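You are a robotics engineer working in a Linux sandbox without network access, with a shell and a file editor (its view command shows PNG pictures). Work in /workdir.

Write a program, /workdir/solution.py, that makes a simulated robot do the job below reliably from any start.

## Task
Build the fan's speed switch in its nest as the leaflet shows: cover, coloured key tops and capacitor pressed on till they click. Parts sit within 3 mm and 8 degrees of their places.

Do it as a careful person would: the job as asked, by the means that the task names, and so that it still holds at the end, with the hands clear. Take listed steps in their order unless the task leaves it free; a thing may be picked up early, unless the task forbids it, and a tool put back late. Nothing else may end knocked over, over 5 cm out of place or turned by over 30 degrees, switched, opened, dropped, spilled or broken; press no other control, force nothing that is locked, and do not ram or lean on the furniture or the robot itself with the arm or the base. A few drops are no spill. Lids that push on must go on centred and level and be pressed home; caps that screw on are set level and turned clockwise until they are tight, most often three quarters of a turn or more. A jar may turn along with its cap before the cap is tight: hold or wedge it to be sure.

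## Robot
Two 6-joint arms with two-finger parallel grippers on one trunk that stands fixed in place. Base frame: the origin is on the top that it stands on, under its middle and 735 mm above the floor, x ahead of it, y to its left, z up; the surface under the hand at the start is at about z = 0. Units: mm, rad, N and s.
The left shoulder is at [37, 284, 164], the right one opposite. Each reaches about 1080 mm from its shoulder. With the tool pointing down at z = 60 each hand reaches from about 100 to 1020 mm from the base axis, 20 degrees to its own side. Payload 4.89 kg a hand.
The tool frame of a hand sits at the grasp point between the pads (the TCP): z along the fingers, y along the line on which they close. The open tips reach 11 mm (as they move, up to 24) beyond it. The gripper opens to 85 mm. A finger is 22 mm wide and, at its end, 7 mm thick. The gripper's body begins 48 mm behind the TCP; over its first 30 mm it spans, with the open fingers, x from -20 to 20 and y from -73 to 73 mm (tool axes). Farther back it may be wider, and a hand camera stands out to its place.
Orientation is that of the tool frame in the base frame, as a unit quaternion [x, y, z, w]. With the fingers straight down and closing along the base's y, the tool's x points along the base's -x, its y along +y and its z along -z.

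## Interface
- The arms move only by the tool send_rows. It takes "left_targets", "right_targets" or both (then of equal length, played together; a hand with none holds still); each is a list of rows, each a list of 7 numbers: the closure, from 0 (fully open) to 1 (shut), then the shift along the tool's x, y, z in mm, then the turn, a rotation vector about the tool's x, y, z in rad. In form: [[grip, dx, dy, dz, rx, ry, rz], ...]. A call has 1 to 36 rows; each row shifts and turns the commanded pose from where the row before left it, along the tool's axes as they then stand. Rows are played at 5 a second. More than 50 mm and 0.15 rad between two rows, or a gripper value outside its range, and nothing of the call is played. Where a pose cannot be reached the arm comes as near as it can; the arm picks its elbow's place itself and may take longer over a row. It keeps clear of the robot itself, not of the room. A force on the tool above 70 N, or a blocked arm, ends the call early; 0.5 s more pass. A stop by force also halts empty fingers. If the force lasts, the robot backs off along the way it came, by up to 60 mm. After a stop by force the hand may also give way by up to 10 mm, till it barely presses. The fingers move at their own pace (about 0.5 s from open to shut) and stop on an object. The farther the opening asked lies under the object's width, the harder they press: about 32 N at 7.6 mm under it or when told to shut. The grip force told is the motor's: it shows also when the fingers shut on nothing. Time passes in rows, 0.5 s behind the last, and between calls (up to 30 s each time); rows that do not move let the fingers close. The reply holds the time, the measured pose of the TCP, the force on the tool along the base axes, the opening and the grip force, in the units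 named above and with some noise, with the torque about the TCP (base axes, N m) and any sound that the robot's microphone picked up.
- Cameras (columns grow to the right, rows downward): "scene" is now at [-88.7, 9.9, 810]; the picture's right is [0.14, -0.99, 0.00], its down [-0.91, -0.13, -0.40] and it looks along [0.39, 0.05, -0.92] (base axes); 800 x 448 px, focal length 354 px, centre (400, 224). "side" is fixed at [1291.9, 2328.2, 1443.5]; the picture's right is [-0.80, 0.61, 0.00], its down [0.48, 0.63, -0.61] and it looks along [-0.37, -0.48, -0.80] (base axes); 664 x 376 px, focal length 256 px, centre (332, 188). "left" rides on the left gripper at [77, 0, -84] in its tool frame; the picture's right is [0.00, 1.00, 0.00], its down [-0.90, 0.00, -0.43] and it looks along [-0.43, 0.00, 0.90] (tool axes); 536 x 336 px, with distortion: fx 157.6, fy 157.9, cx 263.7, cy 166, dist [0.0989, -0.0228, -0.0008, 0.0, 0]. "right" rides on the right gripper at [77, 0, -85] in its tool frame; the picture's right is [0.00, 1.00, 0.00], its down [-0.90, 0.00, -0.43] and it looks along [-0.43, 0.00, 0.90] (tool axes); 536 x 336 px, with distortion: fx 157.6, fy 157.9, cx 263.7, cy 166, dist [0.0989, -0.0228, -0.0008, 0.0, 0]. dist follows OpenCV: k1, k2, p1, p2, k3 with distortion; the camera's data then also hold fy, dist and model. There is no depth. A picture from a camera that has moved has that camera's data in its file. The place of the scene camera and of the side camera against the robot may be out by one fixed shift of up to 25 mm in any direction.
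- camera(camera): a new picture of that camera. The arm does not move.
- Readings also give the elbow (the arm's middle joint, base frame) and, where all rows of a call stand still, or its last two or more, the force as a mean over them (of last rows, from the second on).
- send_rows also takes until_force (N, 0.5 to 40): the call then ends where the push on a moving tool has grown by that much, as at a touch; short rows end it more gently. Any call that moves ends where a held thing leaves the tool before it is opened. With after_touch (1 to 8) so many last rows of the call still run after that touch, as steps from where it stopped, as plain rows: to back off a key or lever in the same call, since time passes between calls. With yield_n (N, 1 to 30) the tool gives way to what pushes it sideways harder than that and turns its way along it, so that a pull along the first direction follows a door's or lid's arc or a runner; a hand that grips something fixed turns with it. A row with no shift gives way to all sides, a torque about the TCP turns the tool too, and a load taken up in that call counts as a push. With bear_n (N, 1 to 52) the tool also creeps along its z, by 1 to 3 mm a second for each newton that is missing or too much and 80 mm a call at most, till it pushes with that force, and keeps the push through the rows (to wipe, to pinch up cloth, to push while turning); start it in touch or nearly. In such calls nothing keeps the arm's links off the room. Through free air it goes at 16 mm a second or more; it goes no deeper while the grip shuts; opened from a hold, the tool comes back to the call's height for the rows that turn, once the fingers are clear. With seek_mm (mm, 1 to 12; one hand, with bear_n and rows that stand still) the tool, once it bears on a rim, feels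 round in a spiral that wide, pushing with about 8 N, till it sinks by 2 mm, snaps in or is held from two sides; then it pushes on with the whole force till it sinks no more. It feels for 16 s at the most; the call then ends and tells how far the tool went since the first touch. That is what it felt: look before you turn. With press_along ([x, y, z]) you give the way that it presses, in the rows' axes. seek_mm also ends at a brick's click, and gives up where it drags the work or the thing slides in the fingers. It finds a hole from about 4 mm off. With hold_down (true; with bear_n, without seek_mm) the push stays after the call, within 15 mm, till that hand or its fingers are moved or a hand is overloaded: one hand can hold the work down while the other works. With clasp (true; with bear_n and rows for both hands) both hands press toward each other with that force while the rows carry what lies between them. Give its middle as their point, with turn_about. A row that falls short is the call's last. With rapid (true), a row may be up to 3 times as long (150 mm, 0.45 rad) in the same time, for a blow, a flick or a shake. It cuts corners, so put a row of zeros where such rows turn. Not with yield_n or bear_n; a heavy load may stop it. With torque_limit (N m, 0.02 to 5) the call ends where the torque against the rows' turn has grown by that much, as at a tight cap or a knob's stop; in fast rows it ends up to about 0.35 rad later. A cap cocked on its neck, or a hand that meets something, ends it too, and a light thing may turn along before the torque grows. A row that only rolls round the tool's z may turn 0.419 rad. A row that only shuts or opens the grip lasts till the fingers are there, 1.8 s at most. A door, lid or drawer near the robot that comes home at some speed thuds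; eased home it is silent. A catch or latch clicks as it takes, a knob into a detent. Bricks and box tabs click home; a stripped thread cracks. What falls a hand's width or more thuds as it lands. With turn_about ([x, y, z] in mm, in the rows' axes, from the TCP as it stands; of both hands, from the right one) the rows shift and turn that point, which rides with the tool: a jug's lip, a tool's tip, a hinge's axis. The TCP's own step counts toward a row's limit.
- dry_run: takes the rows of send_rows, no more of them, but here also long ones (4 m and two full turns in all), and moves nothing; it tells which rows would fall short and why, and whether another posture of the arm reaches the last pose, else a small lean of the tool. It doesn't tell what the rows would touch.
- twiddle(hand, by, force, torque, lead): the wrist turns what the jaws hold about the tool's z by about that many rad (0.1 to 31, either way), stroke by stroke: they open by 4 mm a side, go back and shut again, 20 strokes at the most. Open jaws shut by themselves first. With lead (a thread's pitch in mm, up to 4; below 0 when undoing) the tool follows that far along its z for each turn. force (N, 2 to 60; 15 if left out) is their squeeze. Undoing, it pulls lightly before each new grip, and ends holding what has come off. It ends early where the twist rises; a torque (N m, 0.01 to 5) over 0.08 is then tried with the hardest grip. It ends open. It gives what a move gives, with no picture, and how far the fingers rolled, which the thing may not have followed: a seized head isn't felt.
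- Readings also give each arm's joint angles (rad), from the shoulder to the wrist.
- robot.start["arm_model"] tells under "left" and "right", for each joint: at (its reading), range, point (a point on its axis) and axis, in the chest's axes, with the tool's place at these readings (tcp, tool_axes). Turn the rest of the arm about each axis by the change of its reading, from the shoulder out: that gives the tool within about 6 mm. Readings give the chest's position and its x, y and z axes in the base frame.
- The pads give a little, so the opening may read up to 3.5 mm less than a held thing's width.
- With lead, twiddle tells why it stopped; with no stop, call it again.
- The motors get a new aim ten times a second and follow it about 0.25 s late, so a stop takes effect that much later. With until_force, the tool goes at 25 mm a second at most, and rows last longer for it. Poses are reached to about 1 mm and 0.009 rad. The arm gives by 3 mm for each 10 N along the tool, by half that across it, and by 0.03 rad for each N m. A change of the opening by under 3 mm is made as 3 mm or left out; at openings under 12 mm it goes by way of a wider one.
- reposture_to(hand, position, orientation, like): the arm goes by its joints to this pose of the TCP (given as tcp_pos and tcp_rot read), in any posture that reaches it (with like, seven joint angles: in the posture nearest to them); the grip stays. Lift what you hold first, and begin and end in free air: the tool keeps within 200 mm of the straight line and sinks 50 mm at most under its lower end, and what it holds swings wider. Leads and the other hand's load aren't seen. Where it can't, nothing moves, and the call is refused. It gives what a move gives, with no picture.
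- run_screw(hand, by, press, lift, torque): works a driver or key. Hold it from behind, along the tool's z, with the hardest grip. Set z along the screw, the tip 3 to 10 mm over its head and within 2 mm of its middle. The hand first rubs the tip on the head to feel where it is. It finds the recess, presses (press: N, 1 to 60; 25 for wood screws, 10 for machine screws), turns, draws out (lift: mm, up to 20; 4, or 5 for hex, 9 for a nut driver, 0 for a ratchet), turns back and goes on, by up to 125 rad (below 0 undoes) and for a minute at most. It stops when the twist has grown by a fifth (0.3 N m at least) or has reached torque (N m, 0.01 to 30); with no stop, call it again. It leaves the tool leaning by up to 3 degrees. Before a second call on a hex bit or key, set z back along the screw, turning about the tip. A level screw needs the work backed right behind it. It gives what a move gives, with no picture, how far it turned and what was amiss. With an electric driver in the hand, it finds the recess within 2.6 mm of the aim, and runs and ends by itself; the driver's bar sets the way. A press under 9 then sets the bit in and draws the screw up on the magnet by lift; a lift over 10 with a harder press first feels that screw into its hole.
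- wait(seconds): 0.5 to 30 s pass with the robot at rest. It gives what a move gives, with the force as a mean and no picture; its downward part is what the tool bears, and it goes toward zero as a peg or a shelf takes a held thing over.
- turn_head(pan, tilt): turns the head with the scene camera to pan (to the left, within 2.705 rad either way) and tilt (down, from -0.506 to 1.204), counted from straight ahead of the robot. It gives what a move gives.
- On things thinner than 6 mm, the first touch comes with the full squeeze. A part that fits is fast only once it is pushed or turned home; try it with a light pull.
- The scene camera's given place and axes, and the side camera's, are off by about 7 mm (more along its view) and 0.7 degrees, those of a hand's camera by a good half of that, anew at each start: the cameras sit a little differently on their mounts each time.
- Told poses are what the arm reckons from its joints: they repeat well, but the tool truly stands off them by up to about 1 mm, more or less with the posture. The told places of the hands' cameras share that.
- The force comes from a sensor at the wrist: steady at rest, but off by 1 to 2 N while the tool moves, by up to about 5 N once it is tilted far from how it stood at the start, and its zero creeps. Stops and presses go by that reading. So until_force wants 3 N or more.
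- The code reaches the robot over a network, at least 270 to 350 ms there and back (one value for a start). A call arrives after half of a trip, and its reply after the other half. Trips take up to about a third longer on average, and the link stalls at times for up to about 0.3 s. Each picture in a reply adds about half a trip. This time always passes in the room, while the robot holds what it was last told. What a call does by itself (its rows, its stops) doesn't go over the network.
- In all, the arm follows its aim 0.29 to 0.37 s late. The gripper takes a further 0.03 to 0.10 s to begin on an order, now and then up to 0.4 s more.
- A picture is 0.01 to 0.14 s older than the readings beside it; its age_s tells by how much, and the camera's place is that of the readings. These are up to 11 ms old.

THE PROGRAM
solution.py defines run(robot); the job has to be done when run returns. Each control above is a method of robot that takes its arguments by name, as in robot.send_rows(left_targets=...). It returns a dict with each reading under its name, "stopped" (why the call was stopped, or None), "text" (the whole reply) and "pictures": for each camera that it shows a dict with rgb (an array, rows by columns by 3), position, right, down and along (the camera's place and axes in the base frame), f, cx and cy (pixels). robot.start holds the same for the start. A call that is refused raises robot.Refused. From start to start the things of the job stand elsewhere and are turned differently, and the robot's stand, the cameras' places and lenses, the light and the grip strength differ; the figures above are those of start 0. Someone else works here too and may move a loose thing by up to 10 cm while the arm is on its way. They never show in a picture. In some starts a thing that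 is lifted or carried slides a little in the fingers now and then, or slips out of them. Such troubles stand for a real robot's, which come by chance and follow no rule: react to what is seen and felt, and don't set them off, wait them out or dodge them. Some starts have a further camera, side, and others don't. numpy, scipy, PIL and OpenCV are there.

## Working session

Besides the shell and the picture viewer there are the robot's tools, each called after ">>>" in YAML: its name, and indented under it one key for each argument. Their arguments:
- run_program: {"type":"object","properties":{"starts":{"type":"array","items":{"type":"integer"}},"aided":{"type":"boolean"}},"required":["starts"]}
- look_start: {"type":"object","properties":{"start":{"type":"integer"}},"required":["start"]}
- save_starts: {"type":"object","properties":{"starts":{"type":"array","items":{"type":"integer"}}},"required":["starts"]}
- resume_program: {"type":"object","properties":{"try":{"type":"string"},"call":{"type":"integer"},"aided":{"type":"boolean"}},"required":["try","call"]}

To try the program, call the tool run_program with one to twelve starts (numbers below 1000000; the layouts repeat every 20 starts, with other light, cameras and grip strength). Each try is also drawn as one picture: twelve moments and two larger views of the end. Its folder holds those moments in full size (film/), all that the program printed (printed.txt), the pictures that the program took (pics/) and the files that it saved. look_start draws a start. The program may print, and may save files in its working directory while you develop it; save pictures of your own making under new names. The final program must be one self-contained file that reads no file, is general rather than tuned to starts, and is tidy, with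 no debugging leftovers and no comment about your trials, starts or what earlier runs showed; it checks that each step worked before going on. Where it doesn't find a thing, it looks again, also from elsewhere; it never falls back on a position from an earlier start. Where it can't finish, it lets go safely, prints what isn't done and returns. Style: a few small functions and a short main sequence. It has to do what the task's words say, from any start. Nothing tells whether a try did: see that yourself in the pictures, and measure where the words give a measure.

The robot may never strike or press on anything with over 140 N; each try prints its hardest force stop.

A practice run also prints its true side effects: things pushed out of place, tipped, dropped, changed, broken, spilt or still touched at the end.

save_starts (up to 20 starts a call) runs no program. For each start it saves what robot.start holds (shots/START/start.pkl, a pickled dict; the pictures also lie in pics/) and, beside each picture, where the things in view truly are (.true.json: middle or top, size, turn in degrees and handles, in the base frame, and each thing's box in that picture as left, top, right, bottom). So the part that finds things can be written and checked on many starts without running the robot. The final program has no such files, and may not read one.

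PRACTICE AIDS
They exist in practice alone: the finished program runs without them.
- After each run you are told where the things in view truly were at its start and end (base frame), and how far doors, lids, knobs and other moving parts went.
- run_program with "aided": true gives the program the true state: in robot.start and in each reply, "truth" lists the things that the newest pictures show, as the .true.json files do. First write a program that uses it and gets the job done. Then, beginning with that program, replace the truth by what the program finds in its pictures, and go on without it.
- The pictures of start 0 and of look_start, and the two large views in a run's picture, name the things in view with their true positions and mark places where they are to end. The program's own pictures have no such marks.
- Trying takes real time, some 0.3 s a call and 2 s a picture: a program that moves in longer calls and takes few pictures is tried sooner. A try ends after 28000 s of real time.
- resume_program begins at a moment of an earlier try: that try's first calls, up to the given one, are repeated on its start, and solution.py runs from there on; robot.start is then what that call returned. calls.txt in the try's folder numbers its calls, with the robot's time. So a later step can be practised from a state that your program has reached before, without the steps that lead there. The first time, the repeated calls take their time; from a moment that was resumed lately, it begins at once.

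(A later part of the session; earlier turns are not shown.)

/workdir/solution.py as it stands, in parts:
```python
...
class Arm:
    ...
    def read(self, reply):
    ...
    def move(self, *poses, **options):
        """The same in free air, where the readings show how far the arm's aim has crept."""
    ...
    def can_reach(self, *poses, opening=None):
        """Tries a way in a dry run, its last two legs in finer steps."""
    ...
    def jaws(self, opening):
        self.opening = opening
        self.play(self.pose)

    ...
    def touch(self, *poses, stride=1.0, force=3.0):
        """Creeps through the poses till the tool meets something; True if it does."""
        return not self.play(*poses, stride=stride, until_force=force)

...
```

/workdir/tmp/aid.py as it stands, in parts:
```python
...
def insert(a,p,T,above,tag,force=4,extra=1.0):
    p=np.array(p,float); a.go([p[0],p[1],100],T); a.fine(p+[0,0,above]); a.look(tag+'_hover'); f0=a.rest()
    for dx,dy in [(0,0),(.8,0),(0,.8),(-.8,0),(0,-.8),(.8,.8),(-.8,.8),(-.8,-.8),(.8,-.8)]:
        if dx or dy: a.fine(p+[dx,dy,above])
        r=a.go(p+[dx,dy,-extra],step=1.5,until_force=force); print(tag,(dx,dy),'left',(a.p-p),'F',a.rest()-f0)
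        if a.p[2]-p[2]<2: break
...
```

```bash
cd /workdir; ls src; cat build.sh; wc -l src/*; cat src/60_grasp.py
```

```text
10_base.py
20_arm.py
30_view.py
40_parts.py
50_bench.py
60_grasp.py
70_fit.py
98_test.py
99_dev.py
#!/bin/sh
# ./build.sh [final]
cd /workdir
if [ "$1" = final ]; then cat src/[1-8]*.py | grep -v '#DEV$' > solution.py; else cat src/[1-9]*.py > solution.py; fi
python3 -c "import solution" && wc -l solution.py
   74 src/10_base.py
  122 src/20_arm.py
  148 src/30_view.py
  247 src/40_parts.py
  185 src/50_bench.py
  266 src/60_grasp.py
  150 src/70_fit.py
   42 src/98_test.py
   47 src/99_dev.py
 1281 total
# ---------------------------------------------------------------- picking up and putting down

class Grasp(namedtuple("Grasp", "arm pose opening tilt")):
    """A way to hold a thing; `tilt` is the change of pitch that then stands it upright."""

    def offset(self, thing):
        """Where the thing's middle is in the shut jaws, in the tool's axes."""
        return (thing.centre - self.pose.tip) @ tool_axes(self.pose) * [1, 0, 1]


# Ever tighter ways to get round a thing: the cost, how much wider the jaws open and the room that they need.
LEEWAYS = ((0, 14, 6), (10, 8, 2.5), (20, 5, 1.2))


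def span(thing, yaw):
    """The thing's width between jaws that close across a yaw."""
    return np.ptp(thing.outline() @ heading(yaw + 90))


def corner_at(point, yaw, pitch):
    """The pose whose pads have their lowest corner at a point."""
    pose = Pose(point, yaw, pitch)
    return pose._replace(tip=point + 11 * tool_axes(pose)[:, 0])


def fitting_grasps(thing):
    """The holds in which a part can go to its seat, each as its cost, pose and tilt."""
    kind = thing.kind
    if kind is CAPACITOR:
        yield from righting_grasps(thing)
    elif thing.flat:
        yield from nipping_grasps(thing)
    elif thing.rest == STANDING:
        tip = np.array([*thing.centre[:2], thing.ground + kind.hold])
        for yaw in (thing.yaw + 90, thing.yaw - 90) if kind.period else range(-180, 180, 15):
            yield (yaw < thing.yaw if kind.period else abs(abs(yaw) - 90) / 10), Pose(tip, yaw, 0), 0


def righting_grasps(thing):
    """Aslant on a lying part, with its foot sticking out ahead of the pads."""
    up = thing.axes[:, 2]
    if abs(up[2]) < 0.5:
        for way in (1, -1) if thing.kind is SPRING else (1,):
            yaw = azimuth(way * up)
            foot = (np.vstack(thing.pieces()) @ heading(yaw)).min()
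            tilt = min(thing.rest.tilt, 97)
            for pitch in (tilt - 30, tilt - 38):
                back = foot + 4 + 22 * np.cos(np.radians(pitch)) - thing.centre @ heading(yaw)
                corner = np.array([*thing.centre[:2], thing.ground + 1.5]) + back * heading(yaw)
                yield -pitch, corner_at(corner, yaw, pitch), -tilt


def nipping_grasps(thing):
    """By the edges of a flat strip, which only the pads' corners can hold."""
    for yaw in (thing.yaw + 90, thing.yaw - 90):
        for back in (17, 25, 8, 35, 0, -12, -25):
            for pitch in (22, 42):
                yield abs(back - 17) + pitch, corner_at(thing.centre - back * heading(yaw), yaw, pitch), 0


def shifting_grasps(thing):
    """Any hold that will do to carry a part elsewhere; a long part is only taken square."""
    middle = thing.centre[2] - thing.ground
    spots = [(1.5, 0), (1.5, -5), (1.5, 5), (middle - 4, 0), (middle - 2, -5), (middle - 4, 5)]
    if thing.long:
        spots = [(middle - 2, along) for along in (0, -15, 15, -30, 30, -42, 42)]
    elif middle > 10:
        spots.append((middle + 1.5, 0))
    for offset in (90, 270) if thing.long else range(0, 360, 15):
        yaw = thing.yaw + offset
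        awkward = span(thing, yaw)
        if not thing.upright:
            awkward += 20 * abs(thing.axes[:, 2] @ heading(yaw + 90)) + abs(wrap(4 * offset)) / 12
        for pitch in range(30 if thing.flat else 0, 61, 15):
            slope = np.tan(np.radians(pitch))
            for lift, along in spots:
                rise = np.clip(middle + 3 * (lift > 1.5) - lift, 0, 8)
                back = (min(rise / max(slope, 1e-3), 22 * np.cos(np.radians(pitch))) - rise * slope) / 2 + along
                corner = np.array([*thing.centre[:2], thing.ground + max(lift, 1.5)]) + back * heading(yaw)
                yield awkward + pitch / 5 + abs(along) + lift / 3, corner_at(corner, yaw, pitch), 0


def choose(bench, arm, thing, options, leeways=LEEWAYS):
    """The cheapest of the grasps that leaves the hand room and is in the arm's reach, if any."""
    room = bench.room_for_hand(thing.centre, thing)
    board = [solid(bench.site.world(BOARD) + (thing.ground - ground_at(bench.site, thing.centre)) * UP)]
    outward, too_far = azimuth(thing.centre - arm.base), defaultdict(list)
    grasps = [(cost + extra + abs(wrap(pose.yaw - outward)) * pose.pitch / 600, margin,
               Grasp(arm, arm.facing(pose), span(thing, pose.yaw) + spare, tilt))
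              for cost, pose, tilt in options if arm.may_reach(pose) and not bench.is_barred(pose)
              for extra, spare, margin in leeways]
    for _, margin, grasp in sorted(grasps, key=lambda entry: entry[0]):
        pose, yaws = grasp.pose, too_far[grasp.pose.pitch]
        if grasp.opening > 80 or yaws.count(pose.yaw) >= 3 or len(yaws) >= (12 if pose.pitch else 3):
            continue
        hand = hand_points(pose, grasp.opening)
        between = pose.tip + block((-10, 0, 10), np.linspace(-0.5, 0.5, 9) * grasp.opening, (-1, -8)) @ tool_axes(pose).T
        if clearance(hand + (margin - 0.8) * UP, board) > margin and room(hand) > margin and room(between) > 0:
            bench.use(arm)
            if arm.can_reach(*bench.way(arm, pose), opening=grasp.opening):
                return grasp
            yaws.append(pose.yaw)
    return None


def reach_down(bench, grasp):
    """Brings the open jaws round a part; False if they meet something or fall short."""
    arm = grasp.arm
    over, *down = arm.ascent(grasp.pose, grasp.pose.tip[2] + 36)[::-1]
    if (bench.travel(arm, over, grasp.opening) and not arm.touch(*down, stride=6, force=6)
            and np.linalg.norm(arm.tip - grasp.pose.tip) < 3):
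        return True
    bench.barred.append(grasp.pose)
    return False


def let_go(arm, spare):
    """Opens the jaws a little and draws them straight up."""
    arm.jaws(arm.gap + spare)
    arm.rise(24)


def take(bench, thing, grasp, widths):
    """Grips a part and tells how it is held; None, with the jaws clear again, if they find nothing of these widths."""
    arm = grasp.arm
    if reach_down(bench, grasp):
        for _ in range(2 if thing.flat else 0):
            arm.touch(at_height(grasp.pose, grasp.pose.tip[2] - 6))
        arm.jaws(0)
        log("  gripped", arm.name, grasp.pose.tip, "yaw %.0f pitch %.0f" % grasp.pose[1:3], "gap", arm.gap, "open %.0f" % grasp.opening, "F", arm.force)  #DEV
        if arm.holding and min(widths) - 2.5 < arm.gap < max(widths) + 2.5:
            bench.things.remove(thing)
            return grasp._replace(pose=grasp.pose._replace(tip=arm.tip))
        bench.misses.append(thing.centre)
    log("  not taken", arm.tip - grasp.pose.tip, arm.gap)  #DEV
    arm.jaws(max(grasp.opening, arm.gap + 5))
    arm.rise(32)
    return None


def centre_across(bench, thing, grasp):
    """Squeezes a round part a quarter turn from the grasp, which settles where it stands along the pads."""
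    arm, room = grasp.arm, bench.room_for_hand(thing.centre, thing)
    for yaw in sorted((grasp.pose.yaw - 90, grasp.pose.yaw + 90), key=lambda yaw: abs(yaw - arm.pose.yaw)):
        cross = grasp._replace(pose=grasp.pose._replace(yaw=yaw))
        roomy = room(hand_points(cross.pose, cross.opening)) > 2.5
        if roomy and arm.can_reach(*bench.way(arm, cross.pose), opening=cross.opening):
            if reach_down(bench, cross):
                arm.jaws(0)
                across = heading(yaw + 90)
                thing.centre += across * ((arm.tip - thing.centre) @ across)
                arm.jaws(cross.opening)
            return


def carry(bench, arm, pose, hang):
    """Brings the held part to a pose; False, after a look for it, if it has dropped out."""
    start = arm.tip
    for _ in range(3):
        if arm.move(*bench.way(arm, pose, hang)) and arm.holding:
            return True
        arm.jaws(0)
        if not arm.holding:
            log("  DROPPED at", arm.tip)  #DEV
            for place in (arm.tip, start):
                bench.inspect(place * [1, 1, 0])
            return False
    raise Failed(f"the {arm.name} arm is blocked")


def placings(bench, thing, grasp):
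    """The poses at which the held part can be put down on the board, each with the part as it would then rest."""
    arm, pitch = grasp.arm, grasp.pose.pitch + grasp.tilt
    held = (thing.outline() - grasp.pose.tip) @ tool_axes(grasp.pose)
    middle = grasp.offset(thing)
    spots = bench.free_spots(np.linalg.norm(held - middle, axis=1).max() + 45)
    for spot in islice((spot for spot in spots if bench.arm_for(spot) is arm), 0, 60, 2):
        room = bench.room_for_hand(spot)
        for yaw in azimuth(spot - arm.base) + np.array([0, 30, -30, 60, -60, 90, -90, 120, -120, 150, -150]):
            axes = tool_axes(Pose(spot, yaw, pitch))
            pose = Pose(spot - (axes @ middle) * [1, 1, 0] - (held @ axes[2]).min() * UP, yaw, pitch)
            if arm.may_reach(pose) and room(hand_points(pose, grasp.opening)) > 5:
                rest = STANDING if grasp.tilt or thing.upright else thing.rest
                yield pose, Thing(thing.kind, rest, thing.yaw + yaw - grasp.pose.yaw, spot, spot[2])


def put_down(bench, arm, pose, placed):
    """Carries the held part to a pose, feels it down and lets go; False if it is lost on the way."""
    if not carry(bench, arm, at_height(pose, pose.tip[2] + 12), pose.tip[2] - placed.ground):
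        return False
    arm.touch(at_height(pose, pose.tip[2] - 2), stride=1.5)
    log("  set aside", pose.tip, "yaw %.0f pitch %.0f" % pose[1:3], "at", arm.tip - pose.tip, "gap", arm.gap)  #DEV
    let_go(arm, 10)
    bench.things.append(placed)
    return True


def set_aside(bench, thing, grasp):
    """Puts the held part down on the board, stood up if the grasp allows, and if it can where it is easy to take."""
    arm = grasp.arm
    for choosy in (True, False):
        for pose, placed in placings(bench, thing, grasp):
            onward = fitting_grasps(placed) if placed.upright or placed.flat else [
                option for option in righting_grasps(placed) if abs(option[1].yaw) < 80]
            suits = not choosy or choose(bench, arm, placed, onward, LEEWAYS[:1])
            if suits and arm.can_reach(*bench.way(arm, pose, pose.tip[2] - placed.ground)):
                return put_down(bench, arm, pose, placed)
    raise Failed(f"there is no room to put the {thing.kind.name} down")


def regrip(bench, thing, grasp):
    """Lays a nipped strip on top of its holders, where the pads can reach below it; the strip and how it is then held."""
    arm = grasp.arm
    place = arm.site.world([*HOLDERS[thing.kind.name], HOLDER_TOP])
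    laid = Thing(thing.kind, LYING, arm.site.yaw, place, place[2])
    yaws = sorted((laid.yaw - 90, laid.yaw + 90), key=lambda yaw: abs(wrap(yaw - grasp.pose.yaw)))
    firm = choose(bench, arm, laid, [(0, Pose(laid.centre - 23 * heading(yaw), yaw, 0), 0) for yaw in yaws])
    for yaw in yaws if firm else ():
        pose = Pose(laid.centre, yaw, grasp.pose.pitch)
        pose = arm.facing(pose._replace(tip=laid.centre - tool_axes(pose) @ grasp.offset(thing)))
        if arm.can_reach(*bench.way(arm, pose)):
            return laid, put_down(bench, arm, pose, laid) and take(bench, laid, firm, [span(laid, yaw)])
    set_aside(bench, thing, grasp)
    return thing, None


def hand_over(bench, thing, grasp):
    """Holds a flat strip out aslant, for the other hand to take by its faces; the strip and how it is then held."""
    giver, taker = sorted(bench.arms, key=lambda arm: arm is not grasp.arm)
    offer = Pose(bench.site.world([100, 130 * giver.side, 100]), 0, grasp.pose.pitch, 45 * giver.side)
    to_middle = tool_axes(offer) @ grasp.offset(thing)
    giver.rise(24)
    if not carry(bench, giver, offer._replace(tip=offer.tip - to_middle), 20):
        return thing, None
    middle = taker.site.world(giver.site.local(giver.tip + to_middle))
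    accept = Pose(middle + [9, 0, 0], 0, 0, 45 * taker.side)        # past the middle, clear of the giver's fingers
    approach = [drawn_back(accept, by) for by in (120, 40, 0)]
    taker.opening = 18
    if taker.can_reach(*approach) and taker.move(*approach[:2]) and not taker.touch(accept, stride=6, force=6):
        taker.jaws(0)
    log("  handover", giver.gap, taker.gap, giver.tip + to_middle - offer.tip, taker.tip - accept.tip, giver.force, taker.force)  #DEV
    bench.active, leaver = (taker, giver) if taker.holding and taker.gap < 4 else (giver, taker)
    leaver.jaws(leaver.gap + 12)
    leaver.move(drawn_back(leaver.pose, 120), stride=20)
    bench.park(leaver)
    if leaver is taker:
        set_aside(bench, thing, grasp)
        return thing, None
    upright = Thing(thing.kind, STANDING, 90, middle, thing.ground)
    return upright, Grasp(taker, Pose(upright.centre + [taker.tip[0] - middle[0], 0, 0], 0, 0), 16, 0)


def make_handy(bench, awkward):
    """Stands a part up, or moves it to where it can be stood up or taken, or else clears away a neighbour."""
    def distance(thing):
        return np.linalg.norm(thing.centre - awkward.centre)

    for thing in sorted((thing for thing in bench.things if distance(thing) < 75), key=distance):
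        arm = bench.arm_for(thing.centre)
        righting = [] if thing.kind is CAPACITOR or thing.long else righting_grasps(thing)
        grasp = choose(bench, arm, thing, righting) or choose(bench, arm, thing, shifting_grasps(thing))
        if grasp:
            grasp = take(bench, thing, grasp, (0, span(thing, grasp.pose.yaw) + 1))
            return grasp and set_aside(bench, thing, grasp)
```

```bash
cd /workdir; cat src/70_fit.py; cat src/20_arm.py
```

```text
# ---------------------------------------------------------------- fitting the parts

# Where a part's middle ends in the housing's frame; how far above that it first meets an edge, and below what
# height it has passed them all; how far to search in x, y and yaw at the first edge and at lower ones; the push
# that it may need to click; and whether the way in is tight.
Seat = namedtuple("Seat", "kind centre rise clear reaches push tight", defaults=[((2.8, 2.8, 0), (1.9, 1.9, 0)), 0, False])
STEPS = ([Seat(strip, (x, 0, 24), 29, 7, ((1, 5.5, 0), (1.9, 1, 0))) for strip, x in ((CONTACT, -14.3), (LATCH, 14.3))]
         + [Seat(SPRING, (0, y, 29), 13, 9) for y in PEGS]
         + [Seat(PLUNGER, (0, y, 48), 10, 7) for y in PEGS]
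         + [Seat(COVER, (0, 0, 35.25), 24, 8.5, ((2.8, 0, 1.4), (1, 3.7, 0)), 40)]
         + [Seat(key, (0, y, 64.5), 7, 3.5, push=16) for key, y in zip(KEYS, PEGS)]
         + [Seat(CAPACITOR, (0, -82, 40), 8, 3.5, ((1, 3.7, 0), (1, 1, 0)), 40, True)])


def hops(edge, reach, lever):
    """The poses to try round an edge, the likeliest first: a long part that is caught by one end has to go the other way."""
    grid = 0.45 * np.array([[2 * x + yaw % 2, 2 * y, yaw]
                            for x in range(-3, 4) for y in range(-6, 7) for yaw in range(-3, 4) if x or y or yaw])
    sizes = np.linalg.norm(grid / np.maximum(reach, 0.01), axis=1)
    order = np.argsort(sizes + (abs(lever) > 35) * (grid[:, 1] * lever > 0))
    return [Pose(edge.tip + [x, y, 0], edge.yaw + yaw, edge.pitch) for x, y, yaw in grid[order][sizes[order] <= 1]]


def blocked(arm, edge, depth, idle):
    """Hops over to a place at an edge's height and tries to go deeper; where along y it is caught, or None if it is not."""
    arm.move(at_height(arm.pose, edge.tip[2] + 2.7), at_height(edge, edge.tip[2] + 2.7))
    arm.play(at_height(edge, edge.tip[2] - depth), stride=4.5, dwell=2)
    push, twist = arm.force[2] - idle[0][2], arm.torque[0] - idle[1][0]
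    log("    probe", arm.tip, "F", arm.force - idle[0], "T", (arm.torque - idle[1]) * 100, "yaw %.2f/%.2f" % (edge.yaw, arm.measured_pose(edge.yaw).yaw), level=1)  #DEV
    return None if arm.clicked or push < 1.5 or arm.tip[2] < edge.tip[2] - 1.5 else 1000 * twist / push


def feel_in(arm, seat, goal):
    """Lowers the held part to its goal, hopping round each edge that it meets; False if it finds no way."""
    idle, aim, depth = (arm.force, arm.torque), goal, 6 if seat.tight else 1.3
    for edges_passed in range(6):
        arm.touch(at_height(aim, goal.tip[2] - 1))
        log("    down", aim.tip[:2] - goal.tip[:2], "left", arm.tip - goal.tip, "F", arm.force - idle[0], level=1)  #DEV
        height = arm.tip[2] - goal.tip[2]
        if height < seat.clear or seat.tight and edges_passed or arm.clicked or not arm.holding:
            return arm.holding
        aim = edge = at_height(aim, arm.tip[2])
        lever = blocked(arm, edge, depth, idle)
        if lever is not None:
            places = hops(edge, seat.reaches[int(height < seat.rise - 3)], lever)
            aim = next((place for place in places if blocked(arm, place, depth, idle) is None), None)
            if aim is None:
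                return False
    return False


def press(arm, idle, push):
    """Pushes down, a little more at a time, till something clicks or the push is reached."""
    for _ in range(int(push / 3) + 5):
        if arm.clicked or arm.force[2] - idle > push:
            break
        arm.play(at_height(arm.pose, arm.pose.tip[2] - 1.5))
        log("    press", arm.tip, arm.force - [0, 0, idle], arm.clicked, level=1)  #DEV
    arm.play(at_height(arm.pose, arm.tip[2] - 0.5))


def put_in(bench, seat, thing, grasp):
    """Carries the held part to its seat and fits it there; False if it is still in the hand or lost."""
    arm, kind, site = grasp.arm, seat.kind, grasp.arm.site
    if kind is COVER:       # its stripe has to end on the far side
        quarter = np.sign(wrap(grasp.pose.yaw - thing.yaw))
    else:
        quarter = 1 if grasp.tilt or arm.pose.yaw >= 0 else -1
    goal = Pose(site.world(seat.centre), site.yaw + 90 * quarter, grasp.pose.pitch + grasp.tilt)
    hang = -((thing.outline() - grasp.pose.tip) @ tool_axes(grasp.pose) @ tool_axes(goal)[2]).min()
    goal = goal._replace(tip=goal.tip - tool_axes(goal) @ grasp.offset(thing))
    if not carry(bench, arm, at_height(goal, goal.tip[2] + seat.rise + 12), hang):
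        return False
    in_hand(arm, kind, grasp.offset(thing))  #DEV
    arm.move(at_height(goal, goal.tip[2] + seat.rise + 3), stride=4, until_force=4)
    arm.clicked, idle = False, arm.force[2]
    if not feel_in(arm, seat, goal):
        return False
    if seat.push:
        press(arm, idle, seat.push / 2 + 2)
    log("  seated", arm.tip - goal.tip, "click", arm.clicked)  #DEV
    let_go(arm, 6)
    return not seat.push or arm.clicked or press_home(bench, arm, seat)


def press_home(bench, arm, seat):
    """Presses a part that sits loosely in its seat with the fingertips; whether it is then home."""
    top = np.vstack(seat.kind.pieces)[:, 2].max()
    pose = Pose(arm.site.world(seat.centre) + (top + 10) * UP, arm.site.yaw + 90, 0)
    arm.rise(20)
    bench.travel(arm, pose, 22 if seat.kind is COVER else 0)
    idle = arm.force[2]
    arm.touch(at_height(pose, pose.tip[2] - 12))
    press(arm, idle, seat.push)
    log("  pressed", arm.tip - pose.tip + 10 * UP, arm.clicked)  #DEV
    proud = arm.tip[2] - pose.tip[2] + 10
    arm.rise(20)
    if not arm.clicked and 1 < proud < seat.rise:
        raise Failed(f"the {seat.kind.name} sticks short of its seat")
    return arm.clicked or abs(proud) <= 1


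def install(bench, seat):
    """Fetches a part for a seat, by way of a free place if it lies awkwardly, and fits it."""
    kind = seat.kind
    for _ in range(14):
        thing = bench.locate(kind)
        log(kind.name, thing.rest, thing.centre, round(thing.yaw, 1), "l %.2f" % thing.likeness, truth(thing))  #DEV
        grasp = choose(bench, bench.active, thing, fitting_grasps(thing))
        if not grasp:
            make_handy(bench, thing)
            continue
        if not kind.period:
            centre_across(bench, thing, grasp)
        grasp = take(bench, thing, grasp, [span(thing, grasp.pose.yaw) if thing.flat else kind.width])
        if grasp and thing.flat:
            thing, grasp = regrip(bench, thing, grasp)
        if grasp and thing.flat:
            thing, grasp = hand_over(bench, thing, grasp)
        if grasp and put_in(bench, seat, thing, grasp):
            bench.built += [piece + seat.centre for piece in kind.pieces]
            bench.wanted.remove(kind)
            return
        if grasp and grasp.arm.holding:
            set_aside(bench, thing, grasp._replace(tilt=0))
    raise Failed(f"the {kind.name} could not be brought into its seat")


def run(robot):
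    bench = Bench(robot)
    steps = list(STEPS)
    try:
        for arm in bench.arms:
            arm.move(at_height(arm.pose, max(arm.pose.tip[2], 310)))
            bench.park(arm)
        for arm in bench.arms[::-1]:
            bench.site = find_housing(bench, arm)
        bench.survey()
        log("survey", [(t.kind.name[:6], t.rest.tilt + t.rest.perch, *t.centre[:2].round().astype(int).tolist()) for t in bench.things])  #DEV
        while steps:
            install(bench, steps[0])
            steps.pop(0)
    except (Failed, robot.Refused) as trouble:
        print(f"Stopped: {trouble}. Not fitted:", ", ".join(seat.kind.name for seat in steps))
    finale(bench)  #DEV
    for arm in bench.arms:
        if arm.holding:
            arm.touch(at_height(arm.pose, 0), stride=4)
            let_go(arm, 10)
        bench.park(arm)
# ---------------------------------------------------------------- the arms

class Arm:
    """One arm with its gripper and camera. `pose` is what it was last told, `tip` where it is."""

    def __init__(self, robot, name):
        self.robot, self.name = robot, name
        self.side = 1 if name == "left" else -1
        self.base = np.array([60.0, 420.0 * self.side, 0.0])
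        self.clicked = False
        self.read(robot.start)
        self.pose = self.measured_pose()
        self.opening = self.gap
        self.mount = None       # the camera's place and tilt on the hand
        self.site = None        # the housing's frame as this arm sees it

    def read(self, reply):
        self.tcp = np.array(reply[self.name + "_tcp_pos"], float)
        self.axes = Rotation.from_quat(reply[self.name + "_tcp_rot"]).as_matrix()
        self.tip = self.tcp + TIP * self.axes[:, 2]
        self.force = np.array(reply[self.name + "_ft_force"], float)
        self.torque = np.array(reply[self.name + "_wrist_torque"], float)
        self.gap = reply[self.name + "_finger_gap"]
        self.clicked |= any(line.startswith("heard") and "snap" in line for line in reply.get("text", "").splitlines())

    def measured_pose(self, near_yaw=0.0):
        spin, roll, pitch = Rotation.from_matrix(DOWNWARD @ self.axes).as_euler("ZXY", degrees=True)
        return Pose(self.tip, near_yaw + wrap(-spin - near_yaw), pitch, roll)

    def rows(self, poses, opening, strides, swing=8.0, dwell=0):
        """Rows that lead from the commanded pose through the given ones, and so many more that stand still."""
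        rows, last, closure = [], self.pose, max(1 - opening / 85, 0)
        for goal, stride in zip(poses, np.broadcast_to(strides, len(poses))):
            start, shift = last, np.linalg.norm(tcp_of(goal) - tcp_of(last))
            angle = np.linalg.norm(np.subtract(goal[1:], last[1:]))
            count = int(np.ceil(max(shift / stride, angle / swing) - 1e-6))
            for share in np.linspace(0, 1, count + 1)[1:]:
                step = Pose(*(a + share * (b - a) for a, b in zip(start, goal)))
                back = tool_axes(last).T
                spin = Rotation.from_matrix(back @ tool_axes(step)).as_rotvec()
                rows.append([closure, *(back @ (tcp_of(step) - tcp_of(last))), *spin])
                last = step
        rows += [[closure] + [0] * 6] * max(dwell, not rows)
        return [[float(value) for value in row] for row in rows]

    def play(self, *poses, stride=40.0, dwell=0, **options):
        """Goes through the poses; False if the arm was stopped on the way."""
        rows = self.rows(poses, self.opening, stride, dwell=dwell)
        for first in range(0, len(rows), 36):
            reply = self.robot.send_rows(**{self.name + "_targets": rows[first:first + 36]}, **options)
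            self.read(reply)
            note(self, reply)  #DEV
            if reply["stopped"]:
                if poses[-1][1:] == self.pose[1:]:
                    self.pose = self.pose._replace(tip=self.tip)
                else:
                    self.pose = self.measured_pose((self.pose.yaw + poses[-1].yaw) / 2)
                return False
        self.pose = poses[-1]
        return True

    def move(self, *poses, **options):
        """The same in free air, where the readings show how far the arm's aim has crept."""
        arrived = self.play(*poses, **options)
        if np.linalg.norm(tool_axes(self.pose) - self.axes) > 0.06:
            log("    RESYNC", self.pose, self.measured_pose(self.pose.yaw))  #DEV
            self.pose, arrived = self.measured_pose(self.pose.yaw), False
        self.pose = self.pose._replace(tip=0.4 * self.pose.tip + 0.6 * self.tip)
        return arrived

    def facing(self, pose):
        """The same pose, with its yaw counted so that the wrist turns least from pointing away from the base."""
        outward = azimuth(pose.tip - self.base)
        return pose._replace(yaw=outward + wrap(pose.yaw - outward))

    def ascent(self, pose, z):
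        """The poses from a pose up to a height. Close to its base the arm has to draw outward first."""
        offset = (pose.tip - self.base)[:2]
        out = pose._replace(tip=pose.tip + max(0, 126 - np.linalg.norm(offset)) * (heading(azimuth(offset)) + UP))
        return [pose, out, at_height(out, max(z, out.tip[2]))]

    def may_reach(self, pose):
        """Whether fingertips, camera and wrist keep off the arm's base, and the forearm off the table."""
        points = pose.tip + np.array([[0, 0, 0], [88, 0, -110], [0, 0, -266]]) @ tool_axes(pose).T
        back = points[2] - pose.tip
        droop = np.arctan2(-back @ heading(azimuth(points[2] - self.base)), back[2])
        return ((np.linalg.norm((points - self.base)[:, :2], axis=1) > (88, 100, 225)).all()
                and (droop < 0.2 or points[2, 2] - 100 * np.sin(droop) > 125))

    def can_reach(self, *poses, opening=None):
        """Tries a way in a dry run, its last two legs in finer steps."""
        rows = self.rows(poses, opening or self.opening, [120.0] * (len(poses) - 2) + [14.0, 7.0], swing=30.0)
        try:
            text = self.robot.dry_run(**{self.name + "_targets": rows})["text"]
            if "every row is in reach" not in text: log("    no reach", self.name, poses[-1].tip, "%.0f %.0f" % poses[-1][1:3], [l for l in text.split("\n") if not l.startswith(("t:", "left_", "right_", "chest", "head")) and "joints allow" not in l], level=2)  #DEV
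            return "every row is in reach" in text
        except self.robot.Refused:
            return False

    @property
    def holding(self):
        return self.opening == 0 and self.gap > 1

    def jaws(self, opening):
        self.opening = opening
        self.play(self.pose)

    def rise(self, by):
        self.move(*self.ascent(self.pose, self.pose.tip[2] + by), stride=8)

    def touch(self, *poses, stride=1.0, force=3.0):
        """Creeps through the poses till the tool meets something; True if it does."""
        return not self.play(*poses, stride=stride, until_force=force)

    def look(self):
        view = View(self.robot.camera(camera=self.name)["pictures"][self.name], self.tcp, self.tip)
        if self.mount is None:
            self.mount = view.told_mount()
        keep(self, view)  #DEV
        return view.mounted(self.mount)
```

```bash
cd /workdir; ls runs | tail -20; grep -n "handover" runs/04[6-9]*/printed.txt runs/03[8]*/printed.txt | head -40; cat src/10_base.py
```

```text
038_start433
038_start436
038_start438
039_start413
040_start413
041_start413
042_start413
043_start413
044_start413
045_start413
046_start421
046_start422
046_start423
046_start427
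046_start431
046_start433
046_start434
046_start438
047_start413
048_start413
runs/048_start413/printed.txt:22:[112 469s]   handover 14.0 17.9 [ 0.4 -0.2 -0.2] [ 2.  -2.5  3.4] [ 0.1 -0.6 -0.1] [-0.4  1.3  3.1]
runs/048_start413/printed.txt:29:[150 535s]   handover 14.0 2.0 [ 1.4 -0.  -0.1] [ 2.6 -0.3  0.4] [ 0.6 -1.   1. ] [-0.4  2.1  2.7]
"""Builds the fan's speed switch in its nest, guided by the two hand cameras and by touch.

Lengths are in mm and angles in degrees. A tool pose is the point between the shut fingertips
with a yaw, a pitch and a roll; where these are 0 the fingers point down and close along y.
"""
from collections import defaultdict, namedtuple
from itertools import islice

import cv2
import numpy as np
from scipy.optimize import least_squares
from scipy.spatial import ConvexHull
from scipy.spatial.transform import Rotation

UP = np.array([0.0, 0.0, 1.0])
DOWNWARD = np.diag([-1.0, 1.0, -1.0])       # the axes of a tool that points down
TIP = 24.4              # the shut fingertips' reach beyond the TCP
BOARD_TOP = 12.0
HOLDER_TOP = 19.5
SOCKET_HOLES = np.array([[-9.0, -82.0, 27.0], [9.0, -82.0, 27.0]])      # in the housing's frame
PEGS = (36, 12, -12, -36)                   # where the four keys stand along the housing's y

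Pose = namedtuple("Pose", "tip yaw pitch roll", defaults=[0.0])


class Failed(Exception):
    """The job cannot go on."""


def turn(axis, angle):
    return Rotation.from_euler(axis, angle, degrees=True).as_matrix()


def heading(yaw):
    return turn("z", yaw)[:, 0]


def azimuth(vector):
    return np.degrees(np.arctan2(vector[1], vector[0]))


def wrap(angle):
    return (angle + 180) % 360 - 180


def tool_axes(pose):
    return turn("z", pose.yaw) @ DOWNWARD @ turn("x", pose.roll) @ turn("y", pose.pitch)


def tcp_of(pose):
    return pose.tip - TIP * tool_axes(pose)[:, 2]


def at_height(pose, z):
    return pose._replace(tip=np.array([pose.tip[0], pose.tip[1], z]))


def drawn_back(pose, by):
    return pose._replace(tip=pose.tip - by * tool_axes(pose)[:, 2])


class Frame:
    """An upright frame: the housing's, with its origin on the table under the housing's middle."""

    def __init__(self, origin, yaw):
        self.origin, self.yaw = np.array(origin, float), yaw

    def world(self, points):
        return np.asarray(points, float) @ turn("z", self.yaw).T + self.origin

    def local(self, points):
        return (np.asarray(points, float) - self.origin) @ turn("z", self.yaw)
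```

```bash
cd /workdir; sed -n 15,32p runs/048_start413/printed.txt | cut -c1-200; grep -n "" runs/048_start413/calls.txt | sed -n '1,5p' | cut -c1-200; wc -l runs/048_start413/calls.txt; grep -n -i "handover" runs/04[06]*/printed.txt runs/03*/printed.txt | head; ls runs/046_start433; cat lg sh
```

```text
[77 400s]   deep [-22.9   0.8  -5.9] [-23.   -0.   -5.6] 90 14.0
[80 413s]   after [-23.4   0.8  -5.2] 90 14.0
[89 425s] latch [489.0, 240.0, 13.0] -70.0 90
[89 425s] latch bar Rest(tilt=90, axis='y', perch=0) [489.  240.   12.7] 20.0 l 1.00 ERR [ 0.   0.  -0.3] tilt 90
[95 437s]   gripped left [479.7 265.6  16.8] yaw -70 pitch 22 gap 14.0 open 28 F [1.  2.1 2.6]
[99 443s]   set aside [430.  267.   23.5] yaw -90 pitch 22 at [-0.4 -0.3 -0.6] gap 14.0
[107 456s]   gripped left [430.  263.   20.2] yaw -90 pitch 0 gap 14.0 open 22 F [-0.2 -0.1 -0.6]
[112 469s]   handover 14.0 17.9 [ 0.4 -0.2 -0.2] [ 2.  -2.5  3.4] [ 0.1 -0.6 -0.1] [-0.4  1.3  3.1]
[119 482s]   set aside [249.3  69.8   6.2] yaw -62 pitch 0 at [-0.2 -1.4  7.8] gap 14.0
[126 490s] latch [260.0, 47.0, 13.0] -59.0 90
[126 490s] latch bar Rest(tilt=90, axis='y', perch=0) [260.   47.   12.7] 31.0 l 1.00 ERR [ 0.   0.  -0.3] tilt 90
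[132 501s]   gripped left [246.   70.3  16.8] yaw -59 pitch 22 gap 14.0 open 28 F [1.2 2.2 3. ]
[136 508s]   set aside [430.  265.8  23.9] yaw -90 pitch 22 at [-1.3  0.2 -0.7] gap 13.7
[144 521s]   gripped left [430.  263.   20.2] yaw -90 pitch 0 gap 14.0 open 22 F [ 0.5 -0.1  0. ]
[150 535s]   handover 14.0 2.0 [ 1.4 -0.  -0.1] [ 2.6 -0.3  0.4] [ 0.6 -1.   1. ] [-0.4  2.1  2.7]
[160 558s]   seated [0.  0.2 2. ] click False

real 665 s
1:1 1.3 s send_rows
2:2 3.5 s send_rows
3:3 4.9 s send_rows
4:4 7.3 s send_rows
5:5 7.6 s dry_run
328 runs/048_start413/calls.txt
calls.txt
film
film.png
log.txt
pics
printed.txt
solution.py
v001.pkl
v002.pkl
v003.pkl
v004.pkl
v005.pkl
v006.pkl
v007.pkl
v008.pkl
v009.pkl
v010.pkl
v011.pkl
v012.pkl
v013.pkl
v014.pkl
v015.pkl
v016.pkl
v017.pkl
v018.pkl
v019.pkl
v020.pkl
v021.pkl
v022.pkl
v023.pkl
v024.pkl
v025.pkl
v026.pkl
v027.pkl
v028.pkl
v029.pkl
v030.pkl
v031.pkl
v032.pkl
v033.pkl
v034.pkl
v035.pkl
v036.pkl
v037.pkl
v038.pkl
v039.pkl
v040.pkl
v041.pkl
v042.pkl
v043.pkl
v044.pkl
v045.pkl
v046.pkl
v047.pkl
v048.pkl
v049.pkl
v050.pkl
v051.pkl
v052.pkl
v053.pkl
v054.pkl
v055.pkl
v056.pkl
v057.pkl
v058.pkl
v059.pkl
v060.pkl
v061.pkl
v062.pkl
v063.pkl
v064.pkl
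v065.pkl
v066.pkl
v067.pkl
v068.pkl
v069.pkl
v070.pkl
v071.pkl
v072.pkl
v073.pkl
v074.pkl
v075.pkl
v076.pkl
v077.pkl
v078.pkl
v079.pkl
v080.pkl
v081.pkl
v082.pkl
v083.pkl
v084.pkl
v085.pkl
v086.pkl
v087.pkl
v088.pkl
v089.pkl
v090.pkl
v091.pkl
v092.pkl
v093.pkl
v094.pkl
v095.pkl
v096.pkl
v097.pkl
#!/bin/sh
# ./lg runs/xxx : the log, with probes collapsed
grep -v "seed\|  view" $1/log.txt | cut -c1-${W:-170} | awk -v K=${K:-2} '/probe|press /{n++; if(n<=K) print; last=$0; next} {if(n>K) print "   ...(" n ") " last; n=0; print}'
#!/bin/sh
# ./sh run from n
K=0 W=${W:-150} ./lg runs/$1 | grep -v "no reach\|survey\|END\| site \|agreeing\|in hand\| down \| press " | sed 's/Rest(tilt=\(-\?[0-9]*\), axis=.\(.\)., perch=\([0-9]*\))/\2\1+\3/; s/ (the readings.*//; s/; the commanded.*//; s/the force on the tool passed its limit/FORCE/' | tail -n +${2:-1} | head -${3:-30}
```

```bash
cd /workdir; ls runs/048_start413 | grep -v pkl; grep -n -B4 "handover" runs/048_start413/log.txt | cut -c1-260; grep -n -B3 "handover" runs/046_start433/log.txt | cut -c1-260; cat src/99_dev.py
```

```text
calls.txt
film
film.png
log.txt
pics
printed.txt
solution.py
30-[89 425s] latch bar Rest(tilt=90, axis='y', perch=0) [489.  240.   12.7] 20.0 l 1.00 ERR [ 0.   0.  -0.3] tilt 90
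31-[95 437s]   gripped left [479.7 265.6  16.8] yaw -70 pitch 22 gap 14.0 open 28 F [1.  2.1 2.6]
32-[99 443s]   set aside [430.  267.   23.5] yaw -90 pitch 22 at [-0.4 -0.3 -0.6] gap 14.0
33-[107 456s]   gripped left [430.  263.   20.2] yaw -90 pitch 0 gap 14.0 open 22 F [-0.2 -0.1 -0.6]
34:[112 469s]   handover 14.0 17.9 [ 0.4 -0.2 -0.2] [ 2.  -2.5  3.4] [ 0.1 -0.6 -0.1] [-0.4  1.3  3.1]
--
39-[126 490s] latch bar Rest(tilt=90, axis='y', perch=0) [260.   47.   12.7] 31.0 l 1.00 ERR [ 0.   0.  -0.3] tilt 90
40-[132 501s]   gripped left [246.   70.3  16.8] yaw -59 pitch 22 gap 14.0 open 28 F [1.2 2.2 3. ]
41-[136 508s]   set aside [430.  265.8  23.9] yaw -90 pitch 22 at [-1.3  0.2 -0.7] gap 13.7
42-[144 521s]   gripped left [430.  263.   20.2] yaw -90 pitch 0 gap 14.0 open 22 F [ 0.5 -0.1  0. ]
43:[150 535s]   handover 14.0 2.0 [ 1.4 -0.  -0.1] [ 2.6 -0.3  0.4] [ 0.6 -1.   1. ] [-0.4  2.1  2.7]
179-[253 418s]     seed [308.2 107.5] n 2 [('contac', 90, 0.86), ('contac', 0, 0.74), ('yellow', 0, 0.73)] [328.3  79.   12.4] 37 d 1.02 L -0.01
180-[253 418s] contact strip Rest(tilt=90, axis='y', perch=0) [328.3  79.   12.4] 37.4 l 0.86 ERR [ -1.7  -1.  -10.6] tilt 90
181-[259 428s]   gripped left [300.5 115.4  14.3] yaw -53 pitch 10 gap 14.4 open 28 F [0.9 0.6 2.2]
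182:[264 440s]   handover 14.0 18.0 [0.5 0.3 0.7] [ 0.3 -2.7  3.4] [-0.3  0.5 -1.1] [ 0.1 -0.9 -0.2]
--
240-[361 588s]     seed [431.2 225.8] n 2 [('latch ', 0, 1.06), ('latch ', 7, 0.86), ('latch ', 9, 0.84)] [429.3 240.2  18.4] 0 d 0.75 L 0.00
241-[361 588s] contact strip Rest(tilt=90, axis='y', perch=0) [432.2 157.   12.4] 138.3 l 0.92 ERR [ 0.2  0.  -0.6] tilt 90
242-[367 604s]   gripped left [413.7 136.2  14.3] yaw 48 pitch 10 gap 14.0 open 28 F [ 1.1 -0.3  2. ]
243:[373 617s]   handover 14.0 2.0 [0.2 0.3 0.2] [-1.5  0.1  0.6] [-1.1  0.8 -1. ] [ 0.  -1.6  0.3]
--
267-[423 697s]     seed [458.2 115.1] n 2 [('white ', 0, 0.99), ('white ', 90, 0.95), ('plunge', 102, 0.87)] [458.5 115.4  17.9] 0 d 0.91 L 0.31
268-[423 697s] latch bar Rest(tilt=90, axis='y', perch=0) [439.1 225.1  12.4] 15.9 l 0.92 ERR [ 0.1  0.1 -0.6] tilt 90
269-[429 709s]   gripped left [431.5 251.9  14.3] yaw -74 pitch 10 gap 14.0 open 28 F [ 1.1 -0.1  2.1]
270:[435 723s]   handover 14.0 2.0 [1.  0.2 0.1] [-1.6  0.2  0.3] [-0.7  1.3 -0.9] [-0.7  0.3  1.6]


import pickle, time, os
np.set_printoptions(suppress=True, precision=1, linewidth=200)
DEV = dict(n=0, calls=0, truth={}, t=0)
_log = open('log.txt', 'w') if not os.path.exists('src') else None
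def log(*a, level=0):
    if _log: print('[%d %ds]' % (DEV['calls'], DEV['t']), *a, file=_log, flush=True)
    elif level <= int(os.environ.get('LV', 0)): print(*a)
def keep(arm, view):
    DEV['n'] += 1
    pickle.dump((arm.name, view.picture, view.tcp, view.tip, arm.mount, arm.site and (arm.site.origin, arm.site.yaw), arm.pose and tuple(arm.pose), DEV['truth']), open('v%03d.pkl' % DEV['n'], 'wb'))
    log('    view', DEV['n'], level=2)
def note(arm, reply):
    extra = [l for l in reply['text'].split('\n') if l and not l.startswith(('t:', 'left_', 'right_', 'chest', 'head', 'heard: snap')) and 'joints allow' not in l and 'as much as was asked' not in l and 'hardest press' not in l and 'stops so far' not in l]
    if extra: log('    >>', [e[:170] for e in extra], 'gap', arm.gap, 'tip', arm.tip)
def truth(thing):
    T = [t for t in (DEV['truth'] or []) if thing.kind.name in t['name']]
    if not T: return ''
    t = min(T, key=lambda t: np.linalg.norm(thing.centre - t['centre']))
    return 'ERR %s tilt %s' % (thing.centre - t['centre'], t['tilt'])
def in_hand(arm, kind, inside):
    arm.look()
    T = [t for t in (DEV['truth'] or []) if kind.name in t['name']]
    if T:
        t = min(T, key=lambda t: np.linalg.norm(arm.tip - t['centre']))
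        log('  in hand v%d' % DEV['n'], 'off', np.array(t['centre']) - arm.tip - arm.axes @ inside, 'yaw', t['yaw'], 'tilt', t['tilt'], 'gap', arm.gap)
def finale(bench):
    arm = bench.active
    if bench.site and not arm.holding:
        bench.view_from(arm, Pose(bench.site.world([-45, -20, 90]), 0, -15))
    log('  END', *['%s %s%s' % (t['name'].split()[-2][:3] + t['name'].split()[-1][:3], bench.site.local(t['centre']).round().astype(int), ' tilt %d' % t['tilt'] if t['tilt'] else '') for t in DEV['truth'] or [] if not any(k in t['name'] for k in ('board', 'leaflet', 'housing'))])
class Spy:
    def __init__(s, robot): s.r = robot; s.start = robot.start; s.Refused = robot.Refused
    def __getattr__(s, k):
        def f(**kw):
            DEV['calls'] += 1
            if DEV['calls'] == DEV.get('cap', 1000): raise Failed('cap')
            r = getattr(s.r, k)(**kw)
            DEV['t'] = r.get('t', DEV['t'])
            if k == 'camera': DEV['truth'] = r.get('truth')
            return r
        return f
_run = run
def run(robot):
    t = time.time()
    _run(Spy(robot)); print('real %.0f s' % (time.time() - t))
```

```bash
cd /workdir; cp src/98_test.py tmp/98_test_048.py; rm src/98_test.py
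python3 - <<'E'
import sys; sys.path.insert(0,'tmp')
p='src/60_grasp.py'; s=open(p).read()
a='''    if taker.can_reach(*approach) and taker.move(*approach[:2]) and not taker.touch(accept, stride=6, force=6):
        taker.jaws(0)
'''
b='''    if taker.can_reach(*approach) and taker.move(*approach[:2]):
        if not all(taker.touch(accept, stride=6, force=6) for _ in range(2)):
            taker.jaws(0)
'''
assert a in s
open(p,'w').write(s.replace(a,b))
E
./build.sh final; grep -n "DEV\|log(\|open(\|pickle\|truth" solution.py; python3 -m pyflakes solution.py 2>&1 | head; cp -r src src_049; cp solution.py solution_049.py; diff solution_034.py solution.py
```

```text
1169 solution.py
201:        self.log = np.log(picture["rgb"].astype(np.float32) + 8)
python3.13: No module named pyflakes
18a19
> HOLDER_TOP = 19.5
358c359
< GREY, BRASS, CYAN = (-0.17, 0.28), (0.05, -0.35), (-1.4, 0.4)
---
> GREY, BRASS, YELLOW, CYAN = (-0.17, 0.28), (0.05, -0.35), (0.03, -0.85), (-1.4, 0.4)
375c376
<         for name, tint in (("red", (0.8, 0.15)), ("white", GREY), ("yellow", (0.03, -0.85)), ("green", (-0.75, -0.2)))]
---
>         for name, tint in (("red", (0.8, 0.15)), ("white", GREY), ("yellow", YELLOW), ("green", (-0.75, -0.2)))]
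479c480
<     marks = [(thing.placed(mark), shade) for mark, shade in thing.kind.marks]
---
>     marks = [(thing.placed(mark), shade) for mark, shade in thing.kind.marks if not thing.flat]
556a558
>         candidates = {kind.name: kind for kind in kinds if kind.tint == tint or (kind.tint, tint) == (BRASS, YELLOW)}
568,569c570,571
<             for kind in {kind.name: kind for kind in kinds if kind.tint == tint}.values():
<                 layers = [(other, other.of(tint, kind is CAPACITOR)) for other in showing]
---
>             for kind in candidates.values():
>                 layers = [(other, other.of(kind.tint, kind is CAPACITOR)) for other in showing]
571c573,574
<             thing = max(fits, key=lambda thing: thing.likeness)
---
>             # A stretch of a long part can pass for a small one, but not the other way round.
>             thing = max(fits, key=lambda thing: thing.likeness + 0.05 * thing.long)
817c820
<     """By the edges of a flat strip, which only the pads' corners can hold, leaving its middle free."""
---
>     """By the edges of a flat strip, which only the pads' corners can hold."""
819,820c822,824
<         for back in (17, 25, 35):
<             yield back, corner_at(thing.centre - back * heading(yaw), yaw, 22), 0
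---
>         for back in (17, 25, 8, 35, 0, -12, -25):
>             for pitch in (22, 42):
>                 yield abs(back - 17) + pitch, corner_at(thing.centre - back * heading(yaw), yaw, pitch), 0
847c851,852
<     room, board = bench.room_for_hand(thing.centre, thing), [solid(bench.site.world(BOARD))]
---
>     room = bench.room_for_hand(thing.centre, thing)
>     board = [solid(bench.site.world(BOARD) + (thing.ground - ground_at(bench.site, thing.centre)) * UP)]
889c894
<             arm.touch(at_height(grasp.pose, grasp.pose.tip[2] - 4))
---
>             arm.touch(at_height(grasp.pose, grasp.pose.tip[2] - 6))
944a950,959
> def put_down(bench, arm, pose, placed):
>     """Carries the held part to a pose, feels it down and lets go; False if it is lost on the way."""
>     if not carry(bench, arm, at_height(pose, pose.tip[2] + 12), pose.tip[2] - placed.ground):
>         return False
>     arm.touch(at_height(pose, pose.tip[2] - 2), stride=1.5)
>     let_go(arm, 10)
>     bench.things.append(placed)
>     return True
> 
> 
952d966
<             hang = pose.tip[2] - placed.ground
954,960c968,969
<             if suits and arm.can_reach(*bench.way(arm, pose, hang)):
<                 if not carry(bench, arm, at_height(pose, pose.tip[2] + 12), hang):
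<                     return
<                 arm.touch(at_height(pose, pose.tip[2] - 2), stride=1.5)
<                 let_go(arm, 10)
<                 bench.things.append(placed)
<                 return
---
>             if suits and arm.can_reach(*bench.way(arm, pose, pose.tip[2] - placed.ground)):
>                 return put_down(bench, arm, pose, placed)
963a973,988
> def regrip(bench, thing, grasp):
>     """Lays a nipped strip on top of its holders, where the pads can reach below it; the strip and how it is then held."""
>     arm = grasp.arm
>     place = arm.site.world([*HOLDERS[thing.kind.name], HOLDER_TOP])
>     laid = Thing(thing.kind, LYING, arm.site.yaw, place, place[2])
>     yaws = sorted((laid.yaw - 90, laid.yaw + 90), key=lambda yaw: abs(wrap(yaw - grasp.pose.yaw)))
>     firm = choose(bench, arm, laid, [(0, Pose(laid.centre - 23 * heading(yaw), yaw, 0), 0) for yaw in yaws])
>     for yaw in yaws if firm else ():
>         pose = Pose(laid.centre, yaw, grasp.pose.pitch)
>         pose = arm.facing(pose._replace(tip=laid.centre - tool_axes(pose) @ grasp.offset(thing)))
>         if arm.can_reach(*bench.way(arm, pose)):
>             return laid, put_down(bench, arm, pose, laid) and take(bench, laid, firm, [span(laid, yaw)])
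>     set_aside(bench, thing, grasp)
>     return thing, None
> 
> 
965c990
<     """Holds a nipped strip out aslant, for the other hand to take by its faces; the strip and how it is then held."""
---
>     """Holds a flat strip out aslant, for the other hand to take by its faces; the strip and how it is then held."""
967,969c992,993
<     accept = Pose(bench.site.world([105, 0, 100]), 0, 0, 45 * taker.side)
<     offer = Pose(accept.tip, 0, grasp.pose.pitch, 45 * giver.side)
<     offer = offer._replace(tip=accept.tip - tool_axes(offer) @ grasp.offset(thing))
---
>     offer = Pose(bench.site.world([100, 130 * giver.side, 100]), 0, grasp.pose.pitch, 45 * giver.side)
>     to_middle = tool_axes(offer) @ grasp.offset(thing)
971c995
<     if not carry(bench, giver, offer, 20):
---
>     if not carry(bench, giver, offer._replace(tip=offer.tip - to_middle), 20):
972a997,998
>     middle = taker.site.world(giver.site.local(giver.tip + to_middle))
>     accept = Pose(middle + [9, 0, 0], 0, 0, 45 * taker.side)        # past the middle, clear of the giver's fingers
975,976c1001,1003
<     if taker.can_reach(*approach) and taker.move(*approach[:2]) and not taker.touch(accept, stride=6, force=6):
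<         taker.jaws(0)
---
>     if taker.can_reach(*approach) and taker.move(*approach[:2]):
>         if not all(taker.touch(accept, stride=6, force=6) for _ in range(2)):
>             taker.jaws(0)
984,985c1011,1012
<     upright = Thing(thing.kind, STANDING, 90, thing.centre, thing.ground)
<     return upright, Grasp(taker, Pose(upright.centre, 0, 0), 16, 0)
---
>     upright = Thing(thing.kind, STANDING, 90, middle, thing.ground)
>     return upright, Grasp(taker, Pose(upright.centre + [taker.tip[0] - middle[0], 0, 0], 0, 0), 16, 0)
1109a1137,1138
>         if grasp and thing.flat:
>             thing, grasp = regrip(bench, thing, grasp)
```

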